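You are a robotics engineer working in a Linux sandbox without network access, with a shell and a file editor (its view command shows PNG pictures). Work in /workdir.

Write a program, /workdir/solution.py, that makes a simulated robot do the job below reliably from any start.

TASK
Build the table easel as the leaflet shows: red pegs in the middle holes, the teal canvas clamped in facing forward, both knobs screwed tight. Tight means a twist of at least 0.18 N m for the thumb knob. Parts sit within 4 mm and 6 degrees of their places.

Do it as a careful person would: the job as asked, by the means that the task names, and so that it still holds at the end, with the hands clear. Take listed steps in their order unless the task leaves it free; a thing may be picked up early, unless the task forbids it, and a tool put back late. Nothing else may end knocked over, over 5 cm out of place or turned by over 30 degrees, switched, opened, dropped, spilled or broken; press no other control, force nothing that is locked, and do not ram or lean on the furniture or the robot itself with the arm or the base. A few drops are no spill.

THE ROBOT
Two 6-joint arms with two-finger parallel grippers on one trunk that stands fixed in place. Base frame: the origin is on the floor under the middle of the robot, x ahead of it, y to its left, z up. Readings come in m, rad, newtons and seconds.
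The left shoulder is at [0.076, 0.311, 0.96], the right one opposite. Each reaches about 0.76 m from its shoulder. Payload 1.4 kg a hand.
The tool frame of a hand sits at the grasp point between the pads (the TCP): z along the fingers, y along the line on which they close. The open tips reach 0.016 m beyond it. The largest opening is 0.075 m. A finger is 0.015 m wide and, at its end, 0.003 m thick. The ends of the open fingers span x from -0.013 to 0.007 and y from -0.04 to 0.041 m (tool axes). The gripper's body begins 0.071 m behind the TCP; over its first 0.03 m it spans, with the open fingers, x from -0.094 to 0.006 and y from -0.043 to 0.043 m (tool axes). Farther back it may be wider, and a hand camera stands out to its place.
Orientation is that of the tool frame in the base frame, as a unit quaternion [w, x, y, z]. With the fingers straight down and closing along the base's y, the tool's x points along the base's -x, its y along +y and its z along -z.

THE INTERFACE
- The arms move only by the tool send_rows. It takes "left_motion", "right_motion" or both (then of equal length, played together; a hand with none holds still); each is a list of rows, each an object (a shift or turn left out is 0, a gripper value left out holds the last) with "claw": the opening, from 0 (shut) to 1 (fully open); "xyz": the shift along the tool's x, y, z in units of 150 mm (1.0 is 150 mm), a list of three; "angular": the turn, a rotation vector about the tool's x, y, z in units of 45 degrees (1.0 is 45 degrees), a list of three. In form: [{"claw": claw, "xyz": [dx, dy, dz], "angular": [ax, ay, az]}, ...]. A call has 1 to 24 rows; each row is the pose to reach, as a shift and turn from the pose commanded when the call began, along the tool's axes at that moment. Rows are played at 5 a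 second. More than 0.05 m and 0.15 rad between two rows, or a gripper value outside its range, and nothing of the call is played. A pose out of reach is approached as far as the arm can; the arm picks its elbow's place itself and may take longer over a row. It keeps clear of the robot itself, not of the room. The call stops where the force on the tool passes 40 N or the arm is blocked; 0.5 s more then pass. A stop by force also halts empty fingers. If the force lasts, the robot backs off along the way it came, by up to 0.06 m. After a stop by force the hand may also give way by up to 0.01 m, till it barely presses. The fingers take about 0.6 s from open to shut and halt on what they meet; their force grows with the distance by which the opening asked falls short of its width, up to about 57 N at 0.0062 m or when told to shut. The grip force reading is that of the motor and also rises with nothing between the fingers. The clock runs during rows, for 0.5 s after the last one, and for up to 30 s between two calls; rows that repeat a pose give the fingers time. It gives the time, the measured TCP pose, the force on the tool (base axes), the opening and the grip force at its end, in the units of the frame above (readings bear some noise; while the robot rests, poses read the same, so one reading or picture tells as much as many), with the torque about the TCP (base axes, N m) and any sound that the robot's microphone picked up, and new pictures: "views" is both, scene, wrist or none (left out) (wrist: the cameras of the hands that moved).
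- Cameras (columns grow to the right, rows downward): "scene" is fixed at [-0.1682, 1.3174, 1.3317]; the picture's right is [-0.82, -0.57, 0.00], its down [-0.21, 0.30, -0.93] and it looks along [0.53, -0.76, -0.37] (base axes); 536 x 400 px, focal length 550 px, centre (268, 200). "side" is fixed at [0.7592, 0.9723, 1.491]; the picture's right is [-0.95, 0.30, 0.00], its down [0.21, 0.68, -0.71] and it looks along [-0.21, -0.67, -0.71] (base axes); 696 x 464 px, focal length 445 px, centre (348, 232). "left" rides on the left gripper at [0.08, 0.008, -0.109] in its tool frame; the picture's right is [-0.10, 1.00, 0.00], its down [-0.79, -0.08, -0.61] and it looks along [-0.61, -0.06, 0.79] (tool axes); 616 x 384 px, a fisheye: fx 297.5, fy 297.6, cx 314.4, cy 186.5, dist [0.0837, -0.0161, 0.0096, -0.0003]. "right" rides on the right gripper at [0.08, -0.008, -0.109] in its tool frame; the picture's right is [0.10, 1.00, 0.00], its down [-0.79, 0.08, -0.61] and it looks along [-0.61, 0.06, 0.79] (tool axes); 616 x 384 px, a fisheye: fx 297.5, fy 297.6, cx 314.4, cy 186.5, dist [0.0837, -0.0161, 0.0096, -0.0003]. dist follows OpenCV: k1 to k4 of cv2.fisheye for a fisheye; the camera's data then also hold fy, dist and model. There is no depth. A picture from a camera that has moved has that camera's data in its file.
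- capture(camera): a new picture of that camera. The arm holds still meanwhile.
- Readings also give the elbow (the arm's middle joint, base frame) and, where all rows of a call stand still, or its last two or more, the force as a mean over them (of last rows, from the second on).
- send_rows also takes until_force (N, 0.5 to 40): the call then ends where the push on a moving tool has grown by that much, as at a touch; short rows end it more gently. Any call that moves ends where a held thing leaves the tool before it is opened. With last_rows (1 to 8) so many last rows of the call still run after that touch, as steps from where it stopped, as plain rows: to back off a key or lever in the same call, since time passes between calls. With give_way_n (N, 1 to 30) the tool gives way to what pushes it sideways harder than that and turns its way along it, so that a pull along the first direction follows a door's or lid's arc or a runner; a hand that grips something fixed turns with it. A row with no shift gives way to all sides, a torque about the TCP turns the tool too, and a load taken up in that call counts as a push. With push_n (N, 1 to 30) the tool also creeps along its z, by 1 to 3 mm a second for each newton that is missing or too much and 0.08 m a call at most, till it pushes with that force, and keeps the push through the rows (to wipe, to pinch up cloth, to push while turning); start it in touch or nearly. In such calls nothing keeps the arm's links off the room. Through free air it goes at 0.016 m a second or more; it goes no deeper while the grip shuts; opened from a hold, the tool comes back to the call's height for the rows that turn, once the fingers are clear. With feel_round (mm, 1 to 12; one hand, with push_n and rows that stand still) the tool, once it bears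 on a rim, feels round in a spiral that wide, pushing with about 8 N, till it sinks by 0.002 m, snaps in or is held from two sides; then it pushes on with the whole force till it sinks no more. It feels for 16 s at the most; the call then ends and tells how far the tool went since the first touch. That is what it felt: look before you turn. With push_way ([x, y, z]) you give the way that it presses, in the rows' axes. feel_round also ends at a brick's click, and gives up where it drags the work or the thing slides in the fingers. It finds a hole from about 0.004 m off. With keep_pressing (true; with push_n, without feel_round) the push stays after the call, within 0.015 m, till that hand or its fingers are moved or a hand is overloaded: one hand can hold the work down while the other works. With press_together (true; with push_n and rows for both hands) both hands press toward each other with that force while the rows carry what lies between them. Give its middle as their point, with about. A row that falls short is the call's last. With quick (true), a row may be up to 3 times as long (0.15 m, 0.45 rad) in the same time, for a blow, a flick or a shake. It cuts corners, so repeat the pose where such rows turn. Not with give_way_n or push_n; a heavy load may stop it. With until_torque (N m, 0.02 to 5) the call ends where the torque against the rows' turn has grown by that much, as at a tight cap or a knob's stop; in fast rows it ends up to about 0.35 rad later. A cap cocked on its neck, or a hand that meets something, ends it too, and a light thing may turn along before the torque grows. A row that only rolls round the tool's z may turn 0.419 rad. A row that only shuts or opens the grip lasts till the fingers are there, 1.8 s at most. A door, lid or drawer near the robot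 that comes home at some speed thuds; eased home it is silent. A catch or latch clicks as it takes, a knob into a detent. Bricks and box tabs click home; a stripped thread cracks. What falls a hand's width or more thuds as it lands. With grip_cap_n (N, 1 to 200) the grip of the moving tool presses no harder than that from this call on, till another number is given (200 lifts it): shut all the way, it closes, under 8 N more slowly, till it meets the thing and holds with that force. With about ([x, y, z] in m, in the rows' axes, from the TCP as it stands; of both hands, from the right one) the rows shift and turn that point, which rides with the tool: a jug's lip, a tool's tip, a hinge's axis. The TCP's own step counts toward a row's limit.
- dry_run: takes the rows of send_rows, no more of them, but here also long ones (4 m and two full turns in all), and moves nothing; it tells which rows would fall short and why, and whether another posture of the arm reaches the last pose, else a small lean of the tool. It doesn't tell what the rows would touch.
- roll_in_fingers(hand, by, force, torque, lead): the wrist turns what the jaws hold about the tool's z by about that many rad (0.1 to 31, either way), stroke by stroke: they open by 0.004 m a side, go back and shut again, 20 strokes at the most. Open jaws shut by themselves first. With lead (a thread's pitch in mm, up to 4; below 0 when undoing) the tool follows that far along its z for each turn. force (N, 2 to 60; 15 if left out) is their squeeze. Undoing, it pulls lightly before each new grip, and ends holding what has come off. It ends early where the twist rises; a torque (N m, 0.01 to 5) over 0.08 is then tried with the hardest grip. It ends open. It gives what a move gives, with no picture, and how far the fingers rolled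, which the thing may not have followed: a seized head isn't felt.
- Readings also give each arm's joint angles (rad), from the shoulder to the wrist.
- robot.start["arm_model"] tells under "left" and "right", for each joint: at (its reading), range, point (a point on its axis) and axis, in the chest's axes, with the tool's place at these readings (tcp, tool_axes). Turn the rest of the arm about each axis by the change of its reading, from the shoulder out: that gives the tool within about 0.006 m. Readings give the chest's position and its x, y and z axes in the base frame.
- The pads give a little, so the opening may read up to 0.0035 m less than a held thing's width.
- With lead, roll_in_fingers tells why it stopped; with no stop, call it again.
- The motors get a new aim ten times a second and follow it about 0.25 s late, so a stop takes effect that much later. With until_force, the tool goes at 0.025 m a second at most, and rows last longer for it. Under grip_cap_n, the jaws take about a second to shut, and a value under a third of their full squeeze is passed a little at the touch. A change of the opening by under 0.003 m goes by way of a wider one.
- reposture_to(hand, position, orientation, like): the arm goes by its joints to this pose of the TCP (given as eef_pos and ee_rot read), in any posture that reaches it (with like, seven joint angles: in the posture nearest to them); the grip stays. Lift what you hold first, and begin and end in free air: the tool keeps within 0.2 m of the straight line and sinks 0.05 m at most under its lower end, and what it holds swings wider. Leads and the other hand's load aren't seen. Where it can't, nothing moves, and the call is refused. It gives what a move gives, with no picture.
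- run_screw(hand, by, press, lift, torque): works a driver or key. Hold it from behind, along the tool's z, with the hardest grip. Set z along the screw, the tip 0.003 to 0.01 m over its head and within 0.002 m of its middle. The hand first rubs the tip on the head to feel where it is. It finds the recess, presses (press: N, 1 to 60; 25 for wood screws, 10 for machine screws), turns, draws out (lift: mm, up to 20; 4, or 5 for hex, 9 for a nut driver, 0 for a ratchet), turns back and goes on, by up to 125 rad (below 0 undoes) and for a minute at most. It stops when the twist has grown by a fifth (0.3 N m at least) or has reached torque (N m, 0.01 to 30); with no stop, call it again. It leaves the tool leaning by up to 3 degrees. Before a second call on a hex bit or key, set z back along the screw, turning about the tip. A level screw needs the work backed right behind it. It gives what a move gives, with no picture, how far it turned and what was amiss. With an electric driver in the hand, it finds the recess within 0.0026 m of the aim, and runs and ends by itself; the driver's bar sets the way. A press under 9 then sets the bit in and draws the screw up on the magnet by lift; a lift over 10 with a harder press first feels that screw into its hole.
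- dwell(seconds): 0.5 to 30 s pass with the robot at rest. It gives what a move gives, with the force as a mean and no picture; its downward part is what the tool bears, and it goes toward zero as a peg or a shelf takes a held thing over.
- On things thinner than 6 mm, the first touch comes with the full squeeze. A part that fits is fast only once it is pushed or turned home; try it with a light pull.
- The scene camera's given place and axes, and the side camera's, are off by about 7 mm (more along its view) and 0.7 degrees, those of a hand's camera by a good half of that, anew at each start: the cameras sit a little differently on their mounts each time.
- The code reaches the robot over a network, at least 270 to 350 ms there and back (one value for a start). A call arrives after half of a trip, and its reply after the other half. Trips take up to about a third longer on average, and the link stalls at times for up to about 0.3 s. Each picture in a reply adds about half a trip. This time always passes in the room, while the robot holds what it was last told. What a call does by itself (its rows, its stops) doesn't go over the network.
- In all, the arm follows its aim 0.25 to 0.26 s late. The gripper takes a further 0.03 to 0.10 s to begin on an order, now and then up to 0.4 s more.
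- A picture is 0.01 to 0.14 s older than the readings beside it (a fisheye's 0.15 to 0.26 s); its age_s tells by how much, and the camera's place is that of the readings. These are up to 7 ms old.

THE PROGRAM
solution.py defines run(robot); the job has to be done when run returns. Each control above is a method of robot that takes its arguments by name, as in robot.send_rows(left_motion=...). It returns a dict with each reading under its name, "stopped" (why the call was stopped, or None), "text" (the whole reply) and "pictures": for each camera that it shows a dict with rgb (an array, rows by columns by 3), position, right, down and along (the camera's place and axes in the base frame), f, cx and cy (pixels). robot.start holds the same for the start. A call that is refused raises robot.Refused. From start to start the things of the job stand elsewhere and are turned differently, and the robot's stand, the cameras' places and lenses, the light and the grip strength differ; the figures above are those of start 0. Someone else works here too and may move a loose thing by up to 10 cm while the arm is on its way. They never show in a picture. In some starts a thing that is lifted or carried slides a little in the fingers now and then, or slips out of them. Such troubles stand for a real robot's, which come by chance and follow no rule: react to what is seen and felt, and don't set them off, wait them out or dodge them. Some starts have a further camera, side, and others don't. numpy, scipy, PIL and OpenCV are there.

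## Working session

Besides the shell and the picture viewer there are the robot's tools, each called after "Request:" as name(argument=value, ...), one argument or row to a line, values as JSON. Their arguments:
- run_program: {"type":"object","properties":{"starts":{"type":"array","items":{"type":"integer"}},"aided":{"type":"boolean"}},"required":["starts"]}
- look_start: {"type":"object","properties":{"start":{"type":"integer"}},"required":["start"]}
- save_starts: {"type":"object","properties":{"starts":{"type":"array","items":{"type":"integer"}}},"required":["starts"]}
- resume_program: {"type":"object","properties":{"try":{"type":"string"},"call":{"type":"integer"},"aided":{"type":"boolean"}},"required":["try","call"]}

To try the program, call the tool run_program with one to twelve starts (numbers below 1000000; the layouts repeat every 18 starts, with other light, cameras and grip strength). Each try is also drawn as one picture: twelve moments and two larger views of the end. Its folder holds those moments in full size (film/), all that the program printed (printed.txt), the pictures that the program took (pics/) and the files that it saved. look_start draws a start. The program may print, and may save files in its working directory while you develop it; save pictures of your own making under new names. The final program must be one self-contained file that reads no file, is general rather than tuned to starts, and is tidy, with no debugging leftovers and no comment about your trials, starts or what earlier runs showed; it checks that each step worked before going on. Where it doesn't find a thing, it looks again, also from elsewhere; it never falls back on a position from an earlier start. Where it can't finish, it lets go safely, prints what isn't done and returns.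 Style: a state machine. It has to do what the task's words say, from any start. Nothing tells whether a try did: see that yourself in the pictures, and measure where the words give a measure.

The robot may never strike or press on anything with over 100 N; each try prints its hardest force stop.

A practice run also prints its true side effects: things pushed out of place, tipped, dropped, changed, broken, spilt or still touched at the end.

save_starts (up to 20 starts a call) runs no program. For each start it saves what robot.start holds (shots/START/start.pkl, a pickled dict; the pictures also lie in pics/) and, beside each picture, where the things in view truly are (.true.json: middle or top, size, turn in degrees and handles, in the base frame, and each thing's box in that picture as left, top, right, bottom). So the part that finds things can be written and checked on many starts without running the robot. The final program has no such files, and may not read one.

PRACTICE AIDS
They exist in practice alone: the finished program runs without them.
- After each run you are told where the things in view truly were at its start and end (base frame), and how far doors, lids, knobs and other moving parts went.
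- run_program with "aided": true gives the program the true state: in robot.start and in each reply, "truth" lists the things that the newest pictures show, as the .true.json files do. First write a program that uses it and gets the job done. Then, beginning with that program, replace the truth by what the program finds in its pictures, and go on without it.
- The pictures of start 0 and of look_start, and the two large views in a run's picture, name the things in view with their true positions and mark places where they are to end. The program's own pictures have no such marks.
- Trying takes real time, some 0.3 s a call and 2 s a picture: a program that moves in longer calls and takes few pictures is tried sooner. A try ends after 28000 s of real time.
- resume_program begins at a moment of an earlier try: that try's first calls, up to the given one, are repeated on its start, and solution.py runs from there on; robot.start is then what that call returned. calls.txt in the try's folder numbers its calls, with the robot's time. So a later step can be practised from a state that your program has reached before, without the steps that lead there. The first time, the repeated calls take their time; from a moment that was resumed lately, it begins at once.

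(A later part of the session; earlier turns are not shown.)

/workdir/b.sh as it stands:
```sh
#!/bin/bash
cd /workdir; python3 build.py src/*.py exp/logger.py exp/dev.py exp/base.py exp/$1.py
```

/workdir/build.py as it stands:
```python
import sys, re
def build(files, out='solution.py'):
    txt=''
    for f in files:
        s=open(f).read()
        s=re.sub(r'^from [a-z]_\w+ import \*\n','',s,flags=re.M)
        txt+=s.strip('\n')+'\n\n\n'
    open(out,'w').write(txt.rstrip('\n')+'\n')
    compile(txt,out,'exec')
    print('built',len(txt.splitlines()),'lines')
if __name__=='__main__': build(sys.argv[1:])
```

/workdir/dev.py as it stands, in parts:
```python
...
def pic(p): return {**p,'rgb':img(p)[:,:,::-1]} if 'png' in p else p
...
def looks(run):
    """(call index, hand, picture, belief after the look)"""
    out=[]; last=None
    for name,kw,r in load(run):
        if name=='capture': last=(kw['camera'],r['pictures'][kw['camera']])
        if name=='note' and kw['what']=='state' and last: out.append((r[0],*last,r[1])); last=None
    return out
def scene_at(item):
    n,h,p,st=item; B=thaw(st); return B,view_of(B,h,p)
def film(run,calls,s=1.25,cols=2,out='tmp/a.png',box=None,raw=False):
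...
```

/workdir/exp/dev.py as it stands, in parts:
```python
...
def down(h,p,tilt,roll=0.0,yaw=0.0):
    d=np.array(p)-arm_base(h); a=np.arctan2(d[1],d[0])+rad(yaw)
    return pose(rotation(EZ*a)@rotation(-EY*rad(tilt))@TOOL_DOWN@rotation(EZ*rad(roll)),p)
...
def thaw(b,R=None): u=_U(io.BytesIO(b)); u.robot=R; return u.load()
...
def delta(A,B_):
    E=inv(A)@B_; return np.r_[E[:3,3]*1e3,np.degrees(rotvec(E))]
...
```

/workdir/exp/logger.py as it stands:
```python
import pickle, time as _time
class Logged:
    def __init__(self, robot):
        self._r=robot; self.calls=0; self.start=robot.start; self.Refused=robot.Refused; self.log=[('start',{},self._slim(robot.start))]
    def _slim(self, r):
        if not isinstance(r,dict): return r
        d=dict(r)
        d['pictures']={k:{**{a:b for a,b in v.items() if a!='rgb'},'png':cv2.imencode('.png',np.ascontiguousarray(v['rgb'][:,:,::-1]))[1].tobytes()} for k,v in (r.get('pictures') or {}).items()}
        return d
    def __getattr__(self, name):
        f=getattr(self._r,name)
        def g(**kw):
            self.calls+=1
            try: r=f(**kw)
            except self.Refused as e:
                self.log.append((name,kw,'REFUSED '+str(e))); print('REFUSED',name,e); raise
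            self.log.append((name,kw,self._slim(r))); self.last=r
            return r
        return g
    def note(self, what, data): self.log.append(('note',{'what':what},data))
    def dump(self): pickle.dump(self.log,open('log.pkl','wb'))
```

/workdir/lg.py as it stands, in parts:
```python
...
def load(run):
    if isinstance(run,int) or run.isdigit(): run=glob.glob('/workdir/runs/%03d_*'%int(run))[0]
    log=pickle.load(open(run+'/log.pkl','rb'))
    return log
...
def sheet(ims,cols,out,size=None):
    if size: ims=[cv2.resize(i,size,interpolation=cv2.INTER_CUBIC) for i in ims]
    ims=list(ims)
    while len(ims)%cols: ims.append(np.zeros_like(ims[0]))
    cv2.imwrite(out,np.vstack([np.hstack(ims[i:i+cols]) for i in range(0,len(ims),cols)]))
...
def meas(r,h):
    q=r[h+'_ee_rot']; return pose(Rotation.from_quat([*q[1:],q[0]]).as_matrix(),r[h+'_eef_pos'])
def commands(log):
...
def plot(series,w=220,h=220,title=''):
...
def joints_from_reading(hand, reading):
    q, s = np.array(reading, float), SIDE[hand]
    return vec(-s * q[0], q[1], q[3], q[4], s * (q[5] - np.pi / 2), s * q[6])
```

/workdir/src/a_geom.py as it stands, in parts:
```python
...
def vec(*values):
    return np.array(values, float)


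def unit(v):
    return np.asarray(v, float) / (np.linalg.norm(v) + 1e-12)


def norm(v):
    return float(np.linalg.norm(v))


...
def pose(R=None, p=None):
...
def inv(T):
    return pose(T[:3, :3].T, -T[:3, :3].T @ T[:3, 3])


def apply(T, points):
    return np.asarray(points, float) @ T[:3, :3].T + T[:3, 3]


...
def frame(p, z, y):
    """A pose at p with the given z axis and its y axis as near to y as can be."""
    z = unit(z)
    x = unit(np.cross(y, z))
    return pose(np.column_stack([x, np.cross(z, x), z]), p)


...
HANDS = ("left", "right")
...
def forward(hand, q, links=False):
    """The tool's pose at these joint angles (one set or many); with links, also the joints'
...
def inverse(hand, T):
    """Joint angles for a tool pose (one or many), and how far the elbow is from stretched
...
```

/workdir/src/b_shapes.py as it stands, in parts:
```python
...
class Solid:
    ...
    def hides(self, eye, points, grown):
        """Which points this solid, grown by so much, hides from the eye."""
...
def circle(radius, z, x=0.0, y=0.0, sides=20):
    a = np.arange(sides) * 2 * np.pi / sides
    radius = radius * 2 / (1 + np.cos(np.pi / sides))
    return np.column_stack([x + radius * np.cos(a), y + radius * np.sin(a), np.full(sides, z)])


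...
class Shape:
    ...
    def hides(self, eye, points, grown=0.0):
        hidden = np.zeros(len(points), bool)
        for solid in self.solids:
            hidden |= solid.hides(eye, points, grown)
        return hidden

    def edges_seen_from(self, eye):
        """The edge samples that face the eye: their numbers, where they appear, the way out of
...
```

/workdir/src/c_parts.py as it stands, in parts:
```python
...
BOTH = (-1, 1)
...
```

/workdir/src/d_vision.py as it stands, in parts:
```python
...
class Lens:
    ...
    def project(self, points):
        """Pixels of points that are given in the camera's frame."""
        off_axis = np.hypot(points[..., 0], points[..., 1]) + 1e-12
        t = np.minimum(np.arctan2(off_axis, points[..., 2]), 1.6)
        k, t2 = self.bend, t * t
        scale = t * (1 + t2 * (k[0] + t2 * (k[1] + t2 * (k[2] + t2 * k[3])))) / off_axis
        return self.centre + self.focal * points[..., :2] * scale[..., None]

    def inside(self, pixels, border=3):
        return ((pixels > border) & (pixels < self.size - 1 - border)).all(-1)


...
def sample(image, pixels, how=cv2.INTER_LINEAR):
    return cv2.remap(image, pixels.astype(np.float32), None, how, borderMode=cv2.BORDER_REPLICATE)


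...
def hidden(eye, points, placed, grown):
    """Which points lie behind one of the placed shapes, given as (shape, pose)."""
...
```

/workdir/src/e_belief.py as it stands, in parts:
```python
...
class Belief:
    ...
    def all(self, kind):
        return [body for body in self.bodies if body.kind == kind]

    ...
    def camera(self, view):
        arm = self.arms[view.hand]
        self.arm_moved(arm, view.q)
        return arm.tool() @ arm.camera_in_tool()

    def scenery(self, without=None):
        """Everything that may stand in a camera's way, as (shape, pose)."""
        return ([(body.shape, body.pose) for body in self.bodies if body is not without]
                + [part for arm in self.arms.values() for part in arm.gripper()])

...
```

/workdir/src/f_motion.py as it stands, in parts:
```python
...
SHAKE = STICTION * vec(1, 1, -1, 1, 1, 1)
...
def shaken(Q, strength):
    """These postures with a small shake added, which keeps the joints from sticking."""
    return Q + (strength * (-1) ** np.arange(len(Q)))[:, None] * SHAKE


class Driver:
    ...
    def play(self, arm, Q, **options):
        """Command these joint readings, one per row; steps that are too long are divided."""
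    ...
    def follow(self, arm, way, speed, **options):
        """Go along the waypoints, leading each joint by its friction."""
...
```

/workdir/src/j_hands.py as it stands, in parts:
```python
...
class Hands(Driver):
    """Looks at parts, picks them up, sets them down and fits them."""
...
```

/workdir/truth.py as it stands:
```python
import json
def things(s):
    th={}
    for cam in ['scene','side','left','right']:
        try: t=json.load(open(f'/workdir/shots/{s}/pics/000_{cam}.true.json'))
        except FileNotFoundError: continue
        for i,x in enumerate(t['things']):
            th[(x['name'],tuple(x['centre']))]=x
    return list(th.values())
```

```bash
cd /workdir; sed -n '16,45p' runs/011_start5/printed.txt | cut -c1-220
```

```text
CK cal call 26
== upright0 t None 20 0.9939062313769665
fetch upright 20 15 (np.float64(1.2992248352682652), 'left', 17)
  look l 28 foo 0.88/128 lea 0.80/23 led 0.97/156 upr 1.00/167 upr 1.00/123 can 0.92/29 can 0.93/6 cla 0.60/15 rai 0.85/27 peg 1.00/6 peg 0.89/8
  look l 30 foo 0.78/119 lea 0.78/21 led 0.96/137 upr 1.00/172 upr 0.98/120 can 0.94/24 rai 0.72/13
  grip miss [   0.0    0.6   -0.1   -0.1    0.0   -0.0] opening 0.0191
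  look l 34 foo 0.87/131 lea 0.87/22 led 0.96/161 upr 1.00/114 upr 1.00/139 can 0.93/27 cla 0.62/12 rai 0.89/26 peg 0.97/6 peg 0.94/7
  in hand change [   0.0    0.6   -1.2    0.3   -0.0   -0.1]
CK got_upright0 call 34
  look l 36 foo 0.96/34 lea 0.67/78 upr 0.90/115 can 0.97/42 can 0.56/72
  look r 38 foo 0.94/211 lea 0.69/86 led 0.97/66 upr 0.84/92 upr 0.97/46 can 0.92/26 cla 1.00/125 rai 0.98/81 peg 0.95/30 peg 0.78/12 peg 0.87/7
pred [   3.3    2.2    0.6    0.7   -0.4   -0.0] bias [  -2.0   -1.7   -2.5   -1.2    2.8    1.0]
  look l 40 foo 0.92/81 lea 0.56/133 led 1.00/11 upr 0.91/111 can 0.97/39 can 0.46/72 peg 0.76/5
  look r 41 foo 0.93/203 lea 0.65/81 led 0.96/66 upr 0.85/95 upr 1.00/44 can 0.91/26 cla 1.00/125 rai 0.98/81 peg 0.94/29 peg 0.84/12 peg 0.97/7
seen [   3.2    1.1    0.4    0.7   -0.4   -0.0]
pred [   0.7    2.9    1.6    0.9   -0.2    0.0] bias [  -1.7   -3.4   -2.2  -11.0    3.0   -0.2]
  look l 43 foo 0.92/81 lea 0.56/134 led 1.00/11 upr 0.90/110 can 0.97/40 can 0.45/72 peg 0.76/6
  look r 44 foo 0.93/201 lea 0.67/79 led 0.95/67 upr 0.87/96 upr 0.99/45 can 0.91/24 cla 1.00/125 rai 0.98/81 peg 0.97/29 peg 0.78/11 peg 0.96/6
seen [   1.5    2.1    1.2    0.9   -0.2    0.0]
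pred [  -0.0   -0.3    5.3   -0.2   -0.2    0.0] bias [  -0.2   -4.7   -4.6   -3.9    0.4    1.2]
CK at_upright0 call 45
pushed 26 [   1.0    0.6   31.3   -0.3   -0.0    0.2] [  -2.8    0.4    3.4] bias [   0.3   -2.8  -10.0    3.2   -2.4    1.6] []
  look l 47 foo 0.93/83 lea 0.77/132 led 0.99/11 upr 0.89/110 can 0.92/39 can 0.48/72 peg 0.74/6
  look r 48 foo 0.95/200 lea 0.65/77 led 0.94/49 upr 0.86/95 upr 0.97/45 can 0.91/25 cla 1.00/125 rai 1.00/80 peg 0.96/29 peg 0.81/11 peg 0.96/6
seen [   0.6   -0.7   32.1   -0.5   -0.1   -0.1] [([0.522, 0.209, 0.924], -87.0, 12), ([0.47, 0.418, 0.747], -96.0, 90)]
pushed 0 [  -1.9  -13.9   25.8   -4.1    0.4    0.5] [  -0.2    0.9    2.8] bias [   3.6  -39.3  -27.9   53.2  -18.9    8.1] []
  look l 51 foo 0.87/77 lea 0.78/127 led 1.00/9 upr 0.90/118 can 0.85/12 can 0.44/63
  look r 52 foo 0.94/203 lea 0.58/76 led 1.00/11 upr 0.89/105 upr 0.93/49 can 0.94/23 cla 1.00/125 rai 0.99/80 peg 0.97/29 peg 0.81/11 peg 0.89/6
seen [   0.5   -0.2   26.6    5.0    0.1    0.9] [([0.533, 0.209, 0.916], -87.0, 17), ([0.47, 0.418, 0.747], -96.0, 90)]
  look l 56 foo 0.84/74 lea 0.79/143 led 1.00/13 upr 0.72/165 can 0.94/32 can 0.60/53 rai 0.68/6 peg 0.77/20
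```

```bash
cd /workdir; export OMP_NUM_THREADS=1; cat > t.py <<'E'
from dev import *
film('runs/011_start5',[43,44,47,48,52,57],s=1.25,cols=2)
E
python3 t.py
```

```text
(no output)
```

View /workdir/tmp/a.png

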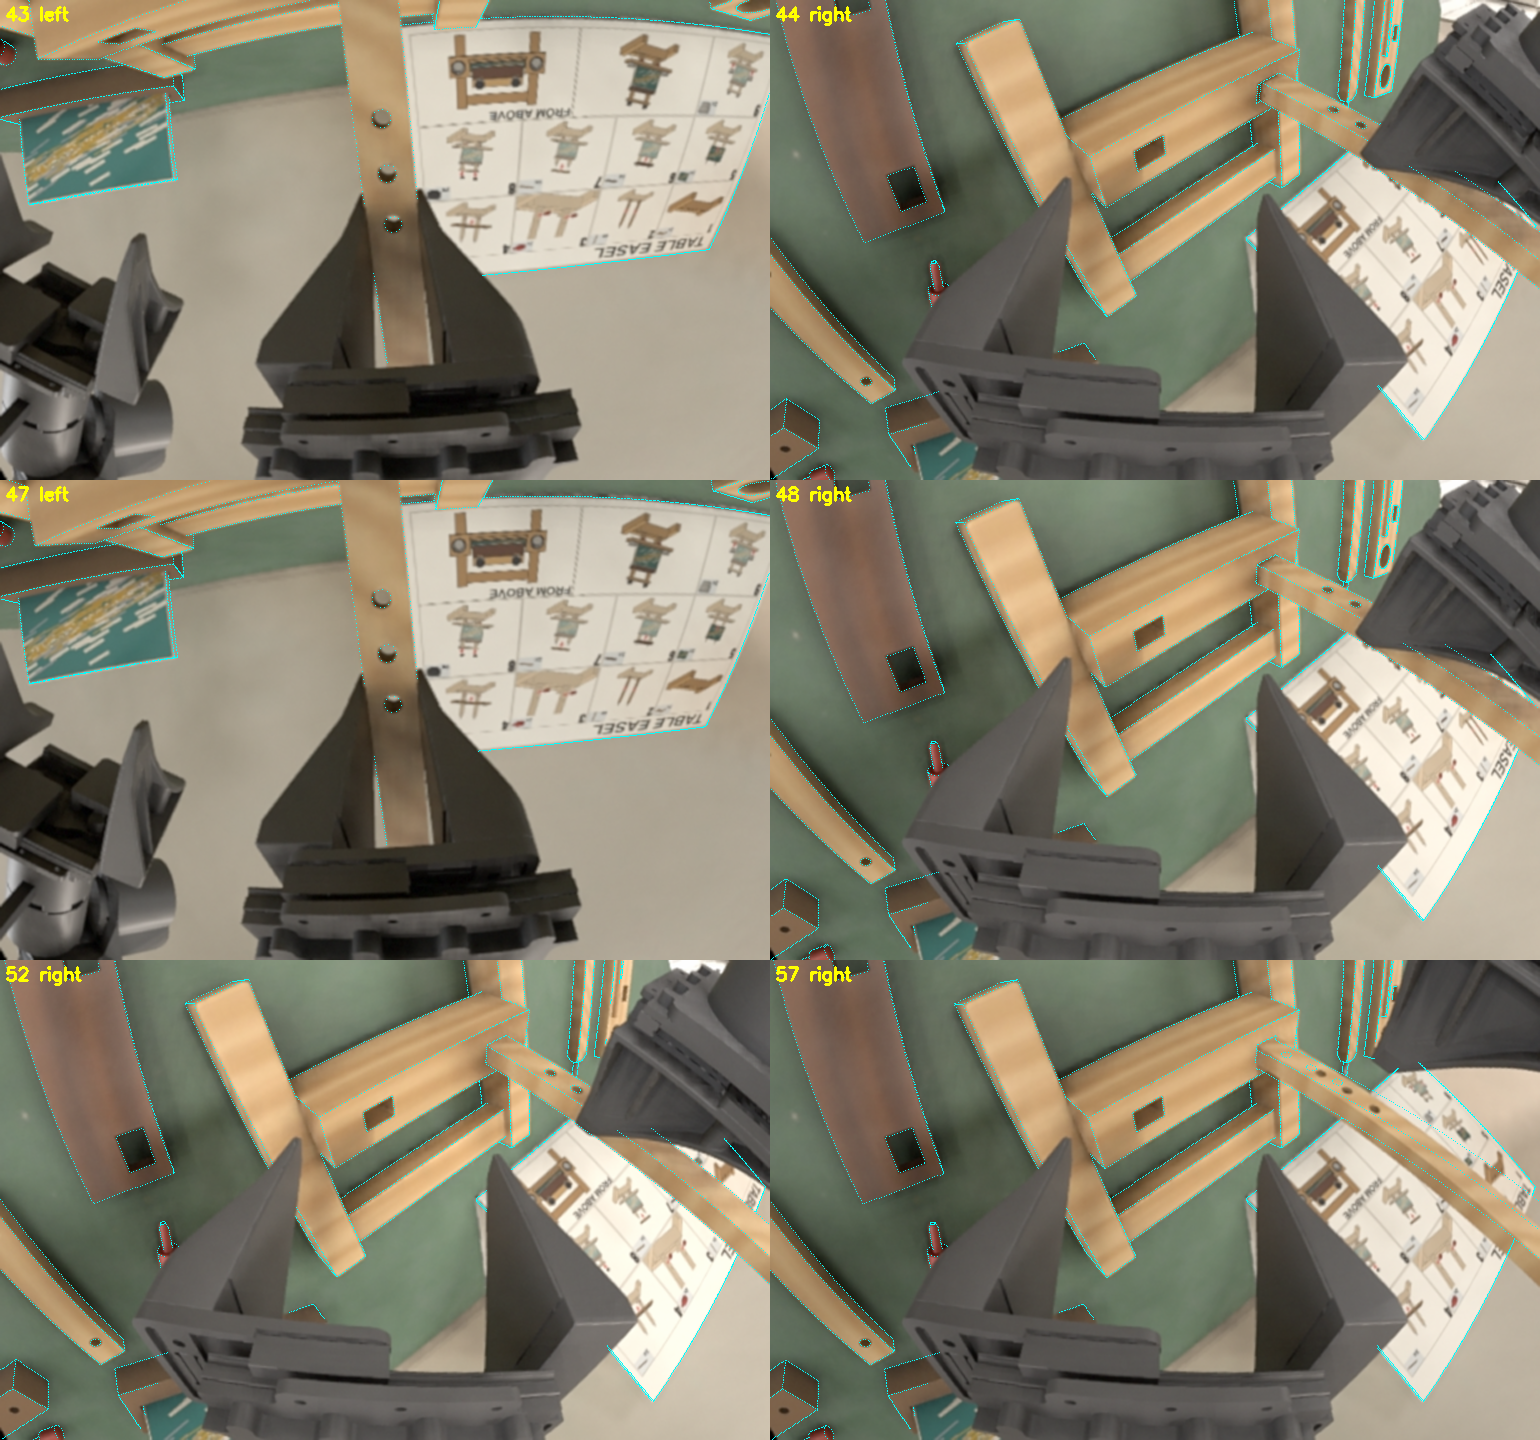

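```bash
cd /workdir; export OMP_NUM_THREADS=1; cat > t.py <<'E'
from dev import *
film('runs/011_start5',[38,44,48],s=6,cols=3,box=(365,40,450,110),raw=True)
X=[];Y=[]
for run in ['runs/011_start5','runs/010_start0','runs/009_start0','runs/009_start18']:
    log=load(run)
    for i,h,c,r in commands(log):
        q=inverse(h,meas(r,h))[0]; qc=inverse(h,c)[0]; T,pl,w=forward(h,q,True)
        F=np.array(r[h+'_contact_force']); M=np.array(r[h+'_wrist_torque'])
        tau=(w*(np.cross(T[:3,3]-pl,F)+M)).sum(1)
        X.append(qc-q);Y.append(tau)
X=np.array(X);Y=np.array(Y)
for j in range(6):
    A=np.c_[X[:,j],np.ones(len(X))]; k=np.linalg.lstsq(A,Y[:,j],rcond=None)[0]; print(j,k[0].round(1),k[1].round(2),'res %.3f'%np.std(A@k-Y[:,j]),'sd %.3f'%np.std(Y[:,j]))
cv2.imwrite('tmp/b.png',np.hstack([plot([([x*1e3],[y]) for x,y in zip(X[:,j],Y[:,j])],250,250,'J%d x %.0f..%.0f'%(j+1,X[:,j].min()*1e3,X[:,j].max()*1e3)) for j in range(6)]))
a=cv2.imread('tmp/a.png');b=cv2.imread('tmp/b.png'); cv2.imwrite('tmp/a.png',np.vstack([a[:,:1500],b]))
E
python3 t.py
```

```text
0 -14.6 0.04 res 0.278 sd 0.282
1 -14.3 0.06 res 0.464 sd 0.483
2 -34.7 -0.03 res 0.495 sd 0.553
3 -4.2 0.06 res 0.381 sd 0.383
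4 -3.5 0.01 res 0.104 sd 0.107
5 -5.2 -0.01 res 0.047 sd 0.055
```

View /workdir/tmp/a.png

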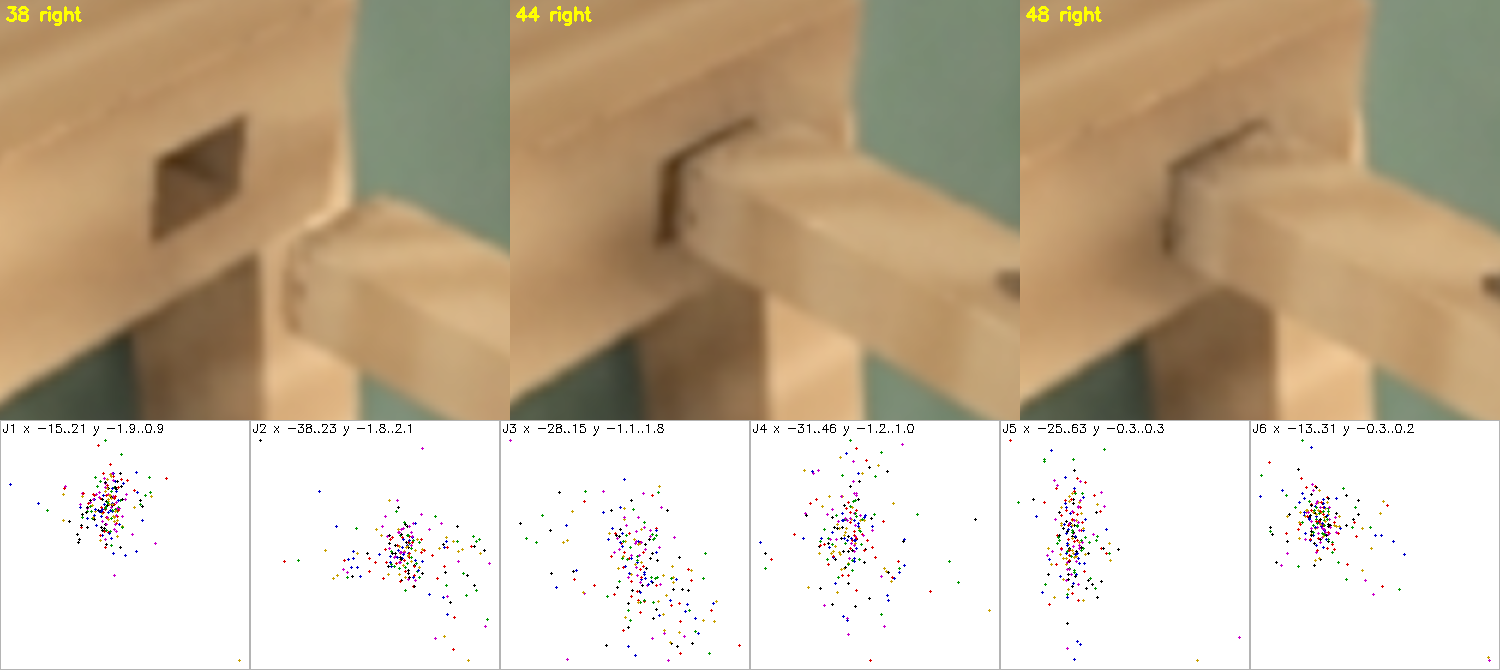

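```bash
cd /workdir; export OMP_NUM_THREADS=1; cat >> dev.py <<'E'
def closeups(runs,kind,point,size=0.03,n=6,px=300,out='tmp/a.png',cols=6,cond=None,lines=True,gamma=0.75):
    """the nearest unhidden views of a point of a part, as virtual pinhole crops"""
    C_=[]
    for run in runs:
        for it in looks(run):
            B=thaw(it[3]); 
            if not B.all(kind): continue
            B,v=scene_at(it); C=B.camera(v)
            for b in B.all(kind):
                P=apply(b.pose,point); c=apply(inv(C),P)
                if c[2]<0.02 or not v.inside(v.project(c),25) or hidden(C[:3,3],P[None],B.scenery(b),0.003)[0]: continue
                d=unit(apply(inv(b.pose),C[:3,3])-point)
                if cond and not cond(b,d): continue
                C_.append((norm(c),d,run,it,B.bodies.index(b)))
    C_.sort(key=lambda x:x[0]); ch=[]
    for c in C_:
        if all(norm(c[1]-o[1])>0.2 for o in ch): ch.append(c)
    ims=[]
    for dist,d,run,it,k in ch[:n]:
        B,v=scene_at(it); b=B.bodies[k]; C=B.camera(v); eye=C[:3,3]; P=apply(b.pose,point)
        F=frame(eye,P-eye,-b.pose[:3,2] if abs(d[2])<0.9 else b.pose[:3,1]); u=(np.arange(px)-px/2+.5)/px*size
        G=np.dstack([*np.meshgrid(u,u),np.full((px,px),dist)])
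        im=sample(np.array(pic(it[2])['rgb'],np.float32),v.project(apply(inv(C)@F,G)),cv2.INTER_LANCZOS4); im=np.ascontiguousarray((255*(im[:,:,::-1]/255).clip(0,1)**gamma).astype(np.uint8))
        if lines:
            kk,Q,_,_=b.shape.edges_seen_from(apply(inv(b.pose),eye)); Q=Q[~b.shape.hides(apply(inv(b.pose),eye),b.shape.points[kk],-0.0003)]; Q=apply(inv(F)@b.pose,Q)
            for x,y in Q[:,:2]/Q[:,2:]*dist/size*px+px/2: cv2.circle(im,(int(x),int(y)),1,(255,255,0),-1)
        cv2.putText(im,'%s %d d%.0f'%(run[5:],it[0],dist*1e3),(3,12),0,0.4,(0,255,255)); ims.append(im)
    sheet(ims,cols,out)
E
cat > t.py <<'E'
from dev import *
closeups(['runs/011_start5','runs/011_start10','runs/010_start0'],'upright',vec(0,0,0.003),0.04,10,cols=5,cond=lambda b,d:not b.built_in)
E
python3 t.py
```

```text
(no output)
```

View /workdir/tmp/a.png

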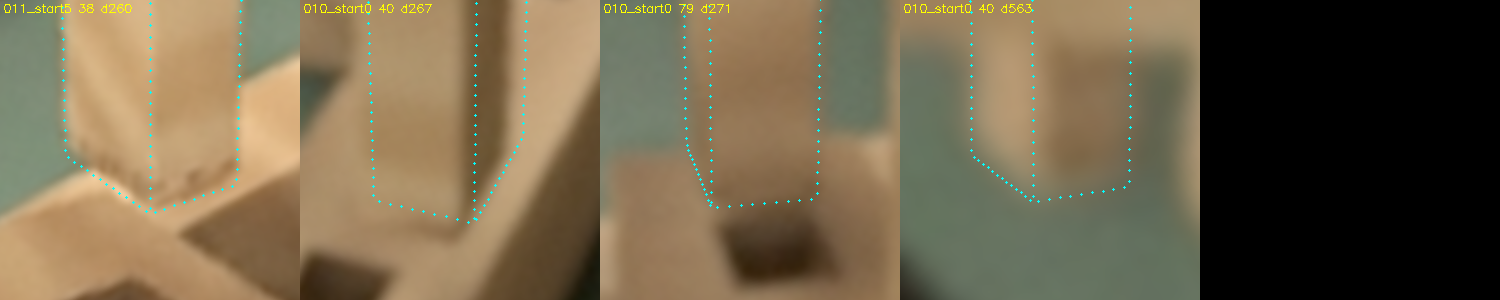

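```bash
cd /workdir; export OMP_NUM_THREADS=1; cat > exp/e10.py <<'E'
def main(R):
    D=Hands(R); out=[]
    for hand,T in (('left',down('left',(0.48,0.30,0.95),75,0)),('right',down('right',(0.56,-0.15,0.90),35,20))):
        a=D.arms[hand]; q=inverse(hand,T)[0]; D.follow(a,[a.q,q],0.2); sg=np.sign(SHAKE)
        for side in BOTH:
            for amp in (0,1.0,1.4,1.8,2.3,3.0):
                for end in BOTH:
                    D.play(a,[q+side*sg*0.05,q+side*sg*0.05,q+side*sg*0.035,q+side*sg*0.022,q+side*sg*0.01,q]); e0=a.q-q
                    if amp: D.play(a,shaken(np.tile(q,(11,1)),np.r_[np.full(10,amp*end),0]))
                    out.append((hand,side,amp,end,e0,a.q-q))
    pickle.dump(out,open('dither.pkl','wb'))
E
./b.sh e10
```

```text
built 1985 lines
```

Request:
run_program(
  starts=[0,5,10],
  aided=true,
)

```text
start 0: the program ran to its end; ended at 231 s after 90 calls; force stops 0; side effects: none; picture: runs/012_start0/film.png
truly, at the start (base frame, m): easel foot middle [0.528, 0.221, 0.769], turned -94.0 degrees; easel upright middle [0.54, 0.376, 0.747], turned -94.0 degrees; stop peg middle [0.74, 0.046, 0.747], turned 112.0 degrees; palette cup middle [0.427, -0.079, 0.754], turned -113.0 degrees; easel upright middle [0.528, 0.442, 0.747], turned -86.0 degrees; stop peg middle [0.578, -0.293, 0.747], turned -1.0 degrees; palette cup middle [0.568, 0.0, 0.754], turned 176.0 degrees; easel ledge middle [0.55, 0.585, 0.75], turned 143.0 degrees; teal canvas middle [0.665, -0.018, 0.797], turned -90.0 degrees; canvas clamp middle [0.452, 0.021, 0.748], turned 167.0 degrees; head rail middle [0.47, -0.166, 0.746], turned 153.0 degrees; thumb knob middle [0.742, -0.078, 0.75], turned 180.0 degrees; thumb knob middle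 [0.509, -0.267, 0.75], turned -110.0 degrees; peg block middle [0.612, -0.175, 0.753], turned -90.0 degrees; canvas block middle [0.665, -0.018, 0.753], turned -90.0 degrees
truly, at the end (base frame, m): easel foot middle [0.528, 0.221, 0.769], turned -94.0 degrees; easel upright middle [0.54, 0.376, 0.747], turned -94.0 degrees; stop peg middle [0.74, 0.046, 0.747], turned 112.0 degrees; palette cup middle [0.427, -0.079, 0.754], turned -113.0 degrees; easel upright middle [0.528, 0.442, 0.747], turned -86.0 degrees; stop peg middle [0.578, -0.293, 0.747], turned -1.0 degrees; palette cup middle [0.568, 0.0, 0.754], turned 176.0 degrees; easel ledge middle [0.55, 0.585, 0.75], turned 143.0 degrees; teal canvas middle [0.665, -0.018, 0.797], turned -90.0 degrees; canvas clamp middle [0.452, 0.021, 0.748], turned 167.0 degrees; head rail middle [0.47, -0.166, 0.746], turned 153.0 degrees; thumb knob middle [0.742, -0.078, 0.75], turned 180.0 degrees; thumb knob middle [0.509, -0.267, 0.75], turned -110.0 degrees; peg block middle [0.612, -0.175, 0.753], turned -90.0 degrees; canvas block middle [0.665, -0.018, 0.753], turned -90.0 degrees; easel leaflet middle [0.8, 0.492, 0.873], turned -88.0 degrees

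start 5: the program ran to its end; ended at 226 s after 90 calls; force stops 0; side effects: none; picture: runs/012_start5/film.png
truly, at the start (base frame, m): easel foot middle [0.511, 0.158, 0.769], turned -88.0 degrees; easel upright middle [0.474, 0.339, 0.747], turned -97.0 degrees; stop peg middle [0.534, -0.037, 0.747], turned 66.0 degrees; palette cup middle [0.429, -0.203, 0.754], turned 31.0 degrees; easel upright middle [0.47, 0.418, 0.747], turned -96.0 degrees; stop peg middle [0.62, -0.239, 0.747], turned 166.0 degrees; palette cup middle [0.614, -0.312, 0.754], turned -18.0 degrees; easel ledge middle [0.47, 0.512, 0.75], turned -7.0 degrees; teal canvas middle [0.664, -0.067, 0.797], turned -112.0 degrees; canvas clamp middle [0.416, -0.015, 0.749], turned -11.0 degrees; head rail middle [0.514, -0.116, 0.746], turned 175.0 degrees; thumb knob middle [0.391, -0.113, 0.75], turned -3.0 degrees; thumb knob middle [0.351, -0.165, 0.75], turned -51.0 degrees; peg block middle [0.562, -0.225, 0.753], turned -90.0 degrees; canvas block middle [0.664, -0.067, 0.753], turned -112.0 degrees
truly, at the end (base frame, m): easel foot middle [0.511, 0.158, 0.769], turned -88.0 degrees; easel upright middle [0.474, 0.339, 0.747], turned -97.0 degrees; stop peg middle [0.534, -0.037, 0.747], turned 66.0 degrees; palette cup middle [0.429, -0.203, 0.754], turned 31.0 degrees; easel upright middle [0.47, 0.418, 0.747], turned -96.0 degrees; stop peg middle [0.62, -0.239, 0.747], turned 166.0 degrees; palette cup middle [0.614, -0.312, 0.754], turned -18.0 degrees; easel ledge middle [0.47, 0.512, 0.75], turned -7.0 degrees; teal canvas middle [0.664, -0.067, 0.797], turned -112.0 degrees; canvas clamp middle [0.416, -0.015, 0.749], turned -11.0 degrees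; head rail middle [0.514, -0.116, 0.746], turned 175.0 degrees; thumb knob middle [0.391, -0.113, 0.75], turned -3.0 degrees; thumb knob middle [0.351, -0.165, 0.75], turned -51.0 degrees; peg block middle [0.562, -0.225, 0.753], turned -90.0 degrees; canvas block middle [0.664, -0.067, 0.753], turned -112.0 degrees; easel leaflet middle [0.759, 0.442, 0.873], turned -86.0 degrees

start 10: the program ran to its end; ended at 229 s after 90 calls; force stops 0; side effects: none; picture: runs/012_start10/film.png
truly, at the start (base frame, m): easel foot middle [0.529, 0.32, 0.769], turned -100.0 degrees; easel upright middle [0.477, 0.499, 0.747], turned -87.0 degrees; stop peg middle [0.491, -0.034, 0.747], turned -61.0 degrees; palette cup middle [0.685, 0.135, 0.754], turned 105.0 degrees; easel upright middle [0.468, 0.579, 0.747], turned -86.0 degrees; stop peg middle [0.369, -0.067, 0.747], turned -52.0 degrees; palette cup middle [0.529, 0.096, 0.754], turned -116.0 degrees; easel ledge middle [0.457, 0.699, 0.75], turned -158.0 degrees; teal canvas middle [0.615, 0.082, 0.797], turned -90.0 degrees; canvas clamp middle [0.387, 0.09, 0.748], turned -179.0 degrees; head rail middle [0.759, -0.102, 0.746], turned -154.0 degrees; thumb knob middle [0.694, 0.031, 0.75], turned -59.0 degrees; thumb knob middle [0.438, -0.044, 0.75], turned -27.0 degrees; canvas block middle [0.615, 0.082, 0.753], turned -90.0 degrees
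truly, at the end (base frame, m): easel foot middle [0.529, 0.32, 0.769], turned -100.0 degrees; easel upright middle [0.477, 0.499, 0.747], turned -87.0 degrees; stop peg middle [0.491, -0.034, 0.747], turned -61.0 degrees; palette cup middle [0.685, 0.135, 0.754], turned 105.0 degrees; easel upright middle [0.468, 0.579, 0.747], turned -86.0 degrees; stop peg middle [0.369, -0.067, 0.747], turned -52.0 degrees; palette cup middle [0.529, 0.096, 0.754], turned -116.0 degrees; easel ledge middle [0.457, 0.699, 0.75], turned -158.0 degrees; teal canvas middle [0.615, 0.082, 0.797], turned -90.0 degrees; canvas clamp middle [0.387, 0.09, 0.748], turned -179.0 degrees; head rail middle [0.759, -0.102, 0.746], turned -154.0 degrees; thumb knob middle [0.694, 0.031, 0.75], turned -59.0 degrees; thumb knob middle [0.438, -0.044, 0.75], turned -27.0 degrees; peg block middle [0.562, -0.075, 0.753], turned -90.0 degrees; canvas block middle [0.615, 0.082, 0.753], turned -90.0 degrees; easel leaflet middle [0.765, 0.612, 0.873], turned -89.0 degrees
```

```bash
cd /workdir; export OMP_NUM_THREADS=1; cat > t.py <<'E'
from dev import *
sg=np.sign(SHAKE)
for s in (0,5,10):
    o=pickle.load(open('runs/012_start%d/dither.pkl'%s,'rb'))
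    for h in HANDS:
        r=[x for x in o if x[0]==h]; e={sd:np.array([x[4] for x in r if x[1]==sd])*1e3 for sd in BOTH}
        f=(e[1].mean(0)-e[-1].mean(0))/2*sg; print(s,h,'f',f,'mid',(e[1].mean(0)+e[-1].mean(0))/2,'sd',(e[1].std(0)+e[-1].std(0))/2)
        for amp in (1.0,1.4,1.8,2.3,3.0):
            g={(x[1],x[3]):x[5]*1e3 for x in r if x[2]==amp}
            print('   ',amp,'left',(g[1,1]+g[1,-1]-g[-1,1]-g[-1,-1])/4*sg,'exc',-(g[1,1]-g[1,-1]+g[-1,1]-g[-1,-1])/4*sg,'mid',sum(g.values())/4)
E
python3 t.py | sed 's/  */ /g'
```

```text
0 left f [ 3.9 10.1 11.5 13.5 7.9 5.9] mid [ 0.0 -0.3 3.5 -1.7 -0.3 1.4] sd [ 2.4 2.8 2.9 5.0 3.4 2.1]
 1.0 left [ 0.9 0.5 0.6 -2.1 -1.3 0.1] exc [ 0.0 0.6 0.4 1.2 1.6 1.3] mid [ 0.4 -0.6 3.0 1.0 -3.6 -0.2]
 1.4 left [ -0.1 -2.0 0.5 2.8 0.6 -1.0] exc [ -0.1 3.0 0.5 4.3 1.6 2.0] mid [ 0.4 1.2 3.6 -2.3 -2.4 2.1]
 1.8 left [ 1.7 -1.4 1.3 2.0 -3.0 -0.7] exc [ 0.6 5.1 5.5 9.6 2.0 1.6] mid [ 0.8 0.8 3.0 0.3 -1.0 1.2]
 2.3 left [ 0.2 -1.3 1.1 1.0 -0.3 0.7] exc [ -1.6 8.3 6.9 10.1 5.8 0.3] mid [ -0.6 0.1 3.2 0.8 0.4 0.9]
 3.0 left [ -1.5 -2.7 0.5 3.2 1.8 0.1] exc [ -1.0 17.9 10.4 0.3 6.4 4.9] mid [ -2.1 -1.7 3.3 4.0 0.2 0.7]
0 right f [ 5.0 18.2 8.9 11.5 9.9 7.4] mid [ -0.5 1.6 3.5 -1.9 -0.2 0.1] sd [ 1.3 3.1 5.9 4.4 3.2 1.5]
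 1.0 left [ 0.4 4.6 -0.7 0.9 1.5 -0.3] exc [ 0.8 -0.5 0.7 0.8 0.6 -0.5] mid [ -0.6 0.2 3.6 -3.9 0.7 2.9]
 1.4 left [ 1.8 -0.9 -2.7 -2.1 -1.5 -0.8] exc [ -0.5 1.6 6.3 9.2 1.8 2.6] mid [ -0.9 1.9 4.4 -0.5 -0.2 -0.6]
 1.8 left [ 0.3 -0.7 -1.2 -4.0 0.5 0.0] exc [ 0.3 5.1 4.4 4.4 4.8 1.9] mid [ -0.6 -0.7 7.1 -2.0 -0.1 1.2]
 2.3 left [ 0.9 -1.7 -4.4 -1.0 -1.3 -1.5] exc [ 1.1 7.4 8.0 4.9 2.7 2.3] mid [ 1.0 2.9 1.6 -1.8 -0.5 1.3]
 3.0 left [ 2.4 -0.6 0.4 0.5 -1.8 -1.3] exc [ 1.8 12.2 12.5 12.5 4.5 2.8] mid [ -1.0 2.4 2.4 -0.0 3.2 0.5]
5 left f [ 3.6 8.6 10.2 9.4 7.2 6.9] mid [ -1.4 2.0 3.1 -1.1 1.7 -0.9] sd [ 3.1 3.3 3.2 4.9 3.5 2.2]
 1.0 left [ -0.4 0.5 0.8 -2.1 1.7 -1.5] exc [ -0.9 1.2 -0.5 1.5 2.5 0.8] mid [ -1.1 2.3 6.4 -1.5 2.4 -1.3]
 1.4 left [ 1.8 1.1 -3.4 -1.7 0.1 -0.6] exc [ 0.6 -0.2 -0.1 2.9 1.9 0.5] mid [ 1.7 -1.7 4.7 -2.4 -1.9 -1.5]
 1.8 left [ 0.1 3.0 -0.0 -2.3 0.4 -1.0] exc [ -1.9 7.6 2.5 5.6 4.2 1.9] mid [ -0.4 3.9 4.6 -3.7 -0.6 -1.1]
 2.3 left [ 0.3 -8.2 -1.1 7.5 0.2 -1.1] exc [ 1.2 11.3 7.9 6.2 1.0 2.5] mid [ -1.1 3.4 1.1 -2.9 1.0 -1.5]
 3.0 left [ -1.8 2.2 -1.3 -3.9 2.1 0.2] exc [ 1.6 1.4 6.5 14.7 2.5 4.0] mid [ 1.4 2.5 0.6 2.1 -2.6 0.5]
5 right f [ 5.6 18.8 9.1 11.4 10.0 7.7] mid [ 0.6 1.6 2.3 0.1 -1.1 -0.3] sd [ 1.9 3.4 4.5 4.2 2.7 2.1]
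 1.0 left [ 0.4 3.3 1.7 1.9 0.4 0.0] exc [ -0.5 1.4 4.2 0.7 2.3 0.3] mid [ -0.6 2.2 4.1 0.0 2.7 1.4]
 1.4 left [ 0.9 1.3 -0.7 -1.7 -0.2 -1.8] exc [ -0.9 0.8 1.8 1.1 2.4 1.3] mid [ -0.2 1.4 3.3 -1.7 1.4 0.7]
 1.8 left [ 2.1 -0.5 -0.0 -1.9 -2.2 -0.9] exc [ 0.1 5.9 6.7 3.4 4.3 2.3] mid [ 0.0 1.0 2.5 -1.8 -0.6 -0.4]
 2.3 left [ -0.1 4.1 6.5 1.4 -0.3 -1.8] exc [ 0.9 10.0 10.3 8.7 6.0 3.7] mid [ 0.2 4.1 -3.4 5.5 0.7 -0.3]
 3.0 left [ 0.4 1.1 -0.4 -1.1 -0.1 -0.3] exc [ 1.0 15.5 10.5 6.1 6.5 4.5] mid [ 2.4 -2.8 6.3 1.8 -0.3 -2.3]
10 left f [ 4.6 10.2 10.7 10.9 10.7 8.8] mid [ -0.1 1.9 2.0 0.6 -0.1 0.2] sd [ 1.9 2.5 2.8 4.0 3.6 1.6]
 1.0 left [ -1.3 1.5 1.3 1.6 2.2 0.8] exc [ -0.2 1.0 2.3 0.8 2.0 -0.1] mid [ 0.1 2.2 1.7 0.7 0.5 -1.7]
 1.4 left [ -0.5 -0.1 1.6 3.5 2.7 -0.3] exc [ 2.5 3.9 -0.7 2.2 -1.8 0.1] mid [ -0.7 1.5 1.2 1.1 0.0 -0.6]
 1.8 left [ 1.1 -2.0 -1.6 0.0 -1.3 -1.4] exc [ -1.0 7.6 6.1 8.0 1.1 1.4] mid [ -1.6 3.2 3.4 -1.4 0.5 -0.1]
 2.3 left [ -1.2 -0.6 2.5 4.4 1.2 0.3] exc [ -2.2 9.6 7.7 4.5 5.2 4.6] mid [ 0.8 1.3 7.0 -4.9 0.6 0.0]
 3.0 left [ 0.3 -1.1 1.1 1.5 0.6 1.1] exc [ 0.7 10.0 10.4 7.4 5.1 2.4] mid [ 1.1 0.9 2.9 0.3 -0.6 -1.3]
10 right f [ 3.7 17.1 5.9 7.8 11.2 8.5] mid [ -0.4 3.6 1.2 0.1 2.1 1.0] sd [ 1.2 2.9 4.4 3.6 2.2 2.0]
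 1.0 left [ 0.6 3.9 -2.2 -3.1 1.0 0.8] exc [ -0.5 -1.4 1.0 1.7 -1.0 0.3] mid [ -0.3 3.4 4.0 -1.0 0.7 0.7]
 1.4 left [ -0.5 1.1 -0.6 3.8 -0.4 -0.3] exc [ 0.4 0.1 1.6 2.0 2.8 1.9] mid [ 2.5 1.4 2.1 2.4 0.1 -1.5]
 1.8 left [ -0.3 3.0 4.0 4.0 -1.0 -0.9] exc [ -1.7 0.9 4.4 7.2 2.2 3.7] mid [ 0.3 3.6 2.4 0.4 0.6 -1.0]
 2.3 left [ -0.3 -1.1 -0.2 1.2 0.5 0.7] exc [ 1.9 2.8 -0.1 1.1 3.0 0.9] mid [ 1.0 0.5 6.7 -3.8 0.5 0.4]
 3.0 left [ 1.4 -2.1 -1.9 0.5 -0.7 0.9] exc [ 2.3 14.8 13.4 10.1 5.5 3.5] mid [ -0.2 0.3 5.7 1.3 -0.3 -1.7]
```

```bash
cd /workdir; export OMP_NUM_THREADS=1; cat > t.py <<'E'
from dev import *
log=load('runs/012_start0'); D=[]; P=[]
for i,h,c,r in commands(log):
    q=inverse(h,meas(r,h))[0]; qj=joints_from_reading(h,r[h+'_joint angles']); qc=inverse(h,c)[0]
    if i in(3,4,5,6): print(r[h+'_eef_pos'],r[h+'_ee_rot'],r[h+'_joint angles'],r['right_eef_pos'],r['right_ee_rot'],r['right_joint angles'])
    if h=='left': D.append(np.r_[q-qj,qj-qc,delta(forward(h,qj),meas(r,h))*vec(1,1,1,17.45,17.45,17.45)/1e3]*1e3)
D=np.array(D); print(D[:24]); print(D.std(0))
print(log[5][2]['text'])
E
python3 t.py
```

```text
[0.4775, 0.2978, 0.9525] [0.614, 0.005, 0.79, -0.003] [0.002, -0.044, 0.0, 2.59, -0.728, 1.56, -0.005] [0.3142, -0.1146, 0.9749] [0.004, 0.0, 1.0, 0.01] [0.55, 0.284, 0.0, 1.518, 1.319, 1.557, 0.55]
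[0.4773, 0.2968, 0.9527] [0.614, 0.006, 0.789, -0.003] [0.005, -0.044, 0.0, 2.59, -0.728, 1.562, -0.003] [0.3142, -0.1146, 0.9749] [0.004, 0.0, 1.0, 0.01] [0.55, 0.284, 0.0, 1.518, 1.319, 1.557, 0.55]
[0.4787, 0.2992, 0.948] [0.607, 0.0, 0.795, -0.001] [0.003, -0.028, 0.0, 2.58, -0.712, 1.573, 0.002] [0.3142, -0.1146, 0.9749] [0.004, 0.0, 1.0, 0.01] [0.55, 0.284, 0.0, 1.518, 1.319, 1.557, 0.55]
[0.4773, 0.2978, 0.9513] [0.612, 0.004, 0.791, -0.004] [0.002, -0.042, 0.0, 2.59, -0.726, 1.562, -0.002] [0.3142, -0.1146, 0.9749] [0.004, 0.0, 1.0, 0.01] [0.55, 0.284, 0.0, 1.518, 1.319, 1.557, 0.55]
[[  -0.0   -0.1    1.0   -1.6   -0.3   -0.1    4.8   10.5   -6.9   13.7    2.2   -2.9    0.1   -0.1   -0.1    0.3   -0.6    0.1]
 [  -2.3    1.6    0.7   -1.4    2.6   -1.1   -3.0  -10.4   16.2  -17.4  -10.8   -5.0    0.6   -0.5    0.1   -0.4    0.8    1.6]
 [  -0.2    0.5    0.3    1.5    2.0    1.3   -2.0  -14.4   14.2  -14.4  -10.8   -5.0    0.7    0.2   -0.1   -1.9    2.2   -1.3]
 [  -0.4   -0.5    1.6   -0.1    1.9   -1.5   -5.0  -14.4   14.2  -14.4   -8.8   -3.0    0.5    0.2   -0.3   -1.5    1.0    1.6]
 [   1.2   -1.3    0.6   -1.9   -2.1   -0.3   -3.0    1.6    4.2    1.6    2.2    2.0   -0.7    0.2   -0.1    0.9   -2.6   -0.0]
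 [   0.5    0.3   -0.2    2.5   -1.0    0.9   -2.0  -12.4   14.2  -12.4   -8.8   -2.0    0.6    0.0   -0.0    0.5    2.6   -1.1]
 [  -1.3    1.0    0.1   -0.0    0.1   -0.1    2.0   -3.4    2.2    6.6   -4.8   -2.0    0.4   -0.5    0.1    1.2    1.0    0.5]
 [  -0.5    1.3    0.9   -2.6    1.1   -0.8    2.0  -12.4   14.2   -9.4  -15.8   -7.0    0.3   -0.0    0.1   -0.6   -0.3    0.9]
 [   1.6    0.2    1.7   -2.2   -3.3   -0.2    0.0    5.6    2.2    1.6   -1.8    5.0    0.4    0.1   -0.2    1.8   -0.2   -0.2]
 [   0.5    0.2    1.7   -2.2    0.5   -0.6   -5.0  -12.4    9.2   -7.4   -3.8   -5.0    0.4    0.3   -0.2   -0.9   -0.2    0.4]
 [   1.3    0.9   -0.2    0.6   -1.1    1.4   -2.0   -0.4    4.2  -10.4    0.2   -0.0    0.4    0.3    0.1   -0.1    1.4   -1.7]
 [  -0.1   -0.2   -0.0   -1.2   -0.8   -0.8   -5.0   -8.4   11.2   -9.4   -4.8   -5.0   -0.4   -0.1    0.0    0.9   -1.4    0.8]
 [  -0.7   -0.2    0.7   -1.1    1.9   -0.2   -3.0    8.6   -4.8   11.6    7.2    2.0   -0.0    0.1   -0.1   -1.3   -0.6    0.4]
 [   0.8    0.5    0.5   -3.1    0.1   -1.3    0.0   -7.4   16.2  -17.4  -15.8   -5.0   -0.3    0.4    0.1   -0.9   -2.2    1.2]
 [  -0.0   -0.6    0.5    0.5   -1.3   -0.1    2.0   -3.4   12.2  -14.4   -3.8    2.0    0.1   -0.2   -0.2    1.3    0.4    0.1]
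 [   0.5    0.2    0.0   -1.5   -1.0   -1.2   -7.0   -7.4   14.2  -16.4   -4.8   -3.0   -0.2    0.1    0.1    0.5   -1.2    1.1]
 [   1.0   -1.2   -0.6    2.2   -2.5   -1.1   -3.0   12.6   -4.8    6.6    7.2    2.0   -0.2    0.1   -0.1    1.5    0.4    0.8]
 [   0.4   -0.2    1.1   -1.1   -0.6    1.5   -3.0  -10.4   14.2  -14.4  -11.8   -7.0    0.2    0.0   -0.1    0.2   -0.2   -1.6]
 [   0.6   -0.1   -0.2    0.3   -1.6   -0.5    0.0   -8.4   14.2   -9.4   -1.8   -0.0   -0.1   -0.0    0.0    1.0   -0.0    0.4]
 [  -0.1    1.2   -0.8   -1.6    1.1   -0.9   -7.0   -8.4   16.2  -17.4   -3.8   -0.0   -0.3    0.2    0.3   -0.9   -1.2    0.9]
 [   0.3    0.3    0.2    1.1    1.5   -0.5   -2.0   20.6   -6.8   -3.4    2.2    7.0    0.5    0.4   -0.0   -1.8    1.6    0.5]
 [   0.6   -0.0    0.6   -0.3   -0.8   -0.5   -9.0  -10.4   19.2  -21.4   -4.8   -2.0    0.2    0.2   -0.1    0.2    0.2    0.3]
 [   0.6   -1.6   -2.2    2.5   -0.2   -0.3    0.0  -17.4   16.2    1.6   -6.8   -5.0   -1.0    0.2    0.1   -0.3   -1.2    0.1]
 [  -0.6    0.5    2.2   -3.2   -0.0   -0.1    0.0    6.6   -8.8   17.6   14.2    5.0    0.4   -0.2   -0.1    0.6   -0.6    0.2]]
[   0.9    0.8    0.9    1.8    1.5    0.9    3.8   10.1    9.8   11.8    7.1    4.8    0.4    0.3    0.1    1.1    1.2    0.9]
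time_s: 12.9
left_eef_pos: [0.4787, 0.2992, 0.948]
left_ee_rot: [0.607, 0.0, 0.795, -0.001]
left_contact_force: [0.2, 0.5, -0.2]
left_wrist_torque: [0.04, -0.02, 0.0]
left_opening: 0.0749
left_grasp_force: 0.0
left_joint angles: [0.003, -0.028, 0.0, 2.58, -0.712, 1.573, 0.002]
left_elbow: [0.0725, 0.3006, 1.2237]
right_eef_pos: [0.3142, -0.1146, 0.9749]
right_ee_rot: [0.004, 0.0, 1.0, 0.01]
right_contact_force: [0.4, -0.3, -0.5]
right_wrist_torque: [0.0, 0.02, 0.03]
right_opening: 0.075
right_grasp_force: 0.0
right_joint angles: [0.55, 0.284, 0.0, 1.518, 1.319, 1.557, 0.55]
right_elbow: [0.1429, -0.2518, 1.2134]
left joints allow a turn about the tool's z of: [2.094, -2.094]
chest position: [0.0001, 0.0002, 0.96]
chest axes: [[1.0, 0.0, 0.0], [0.0, 1.0, 0.0], [0.0, 0.0, 1.0]]
```

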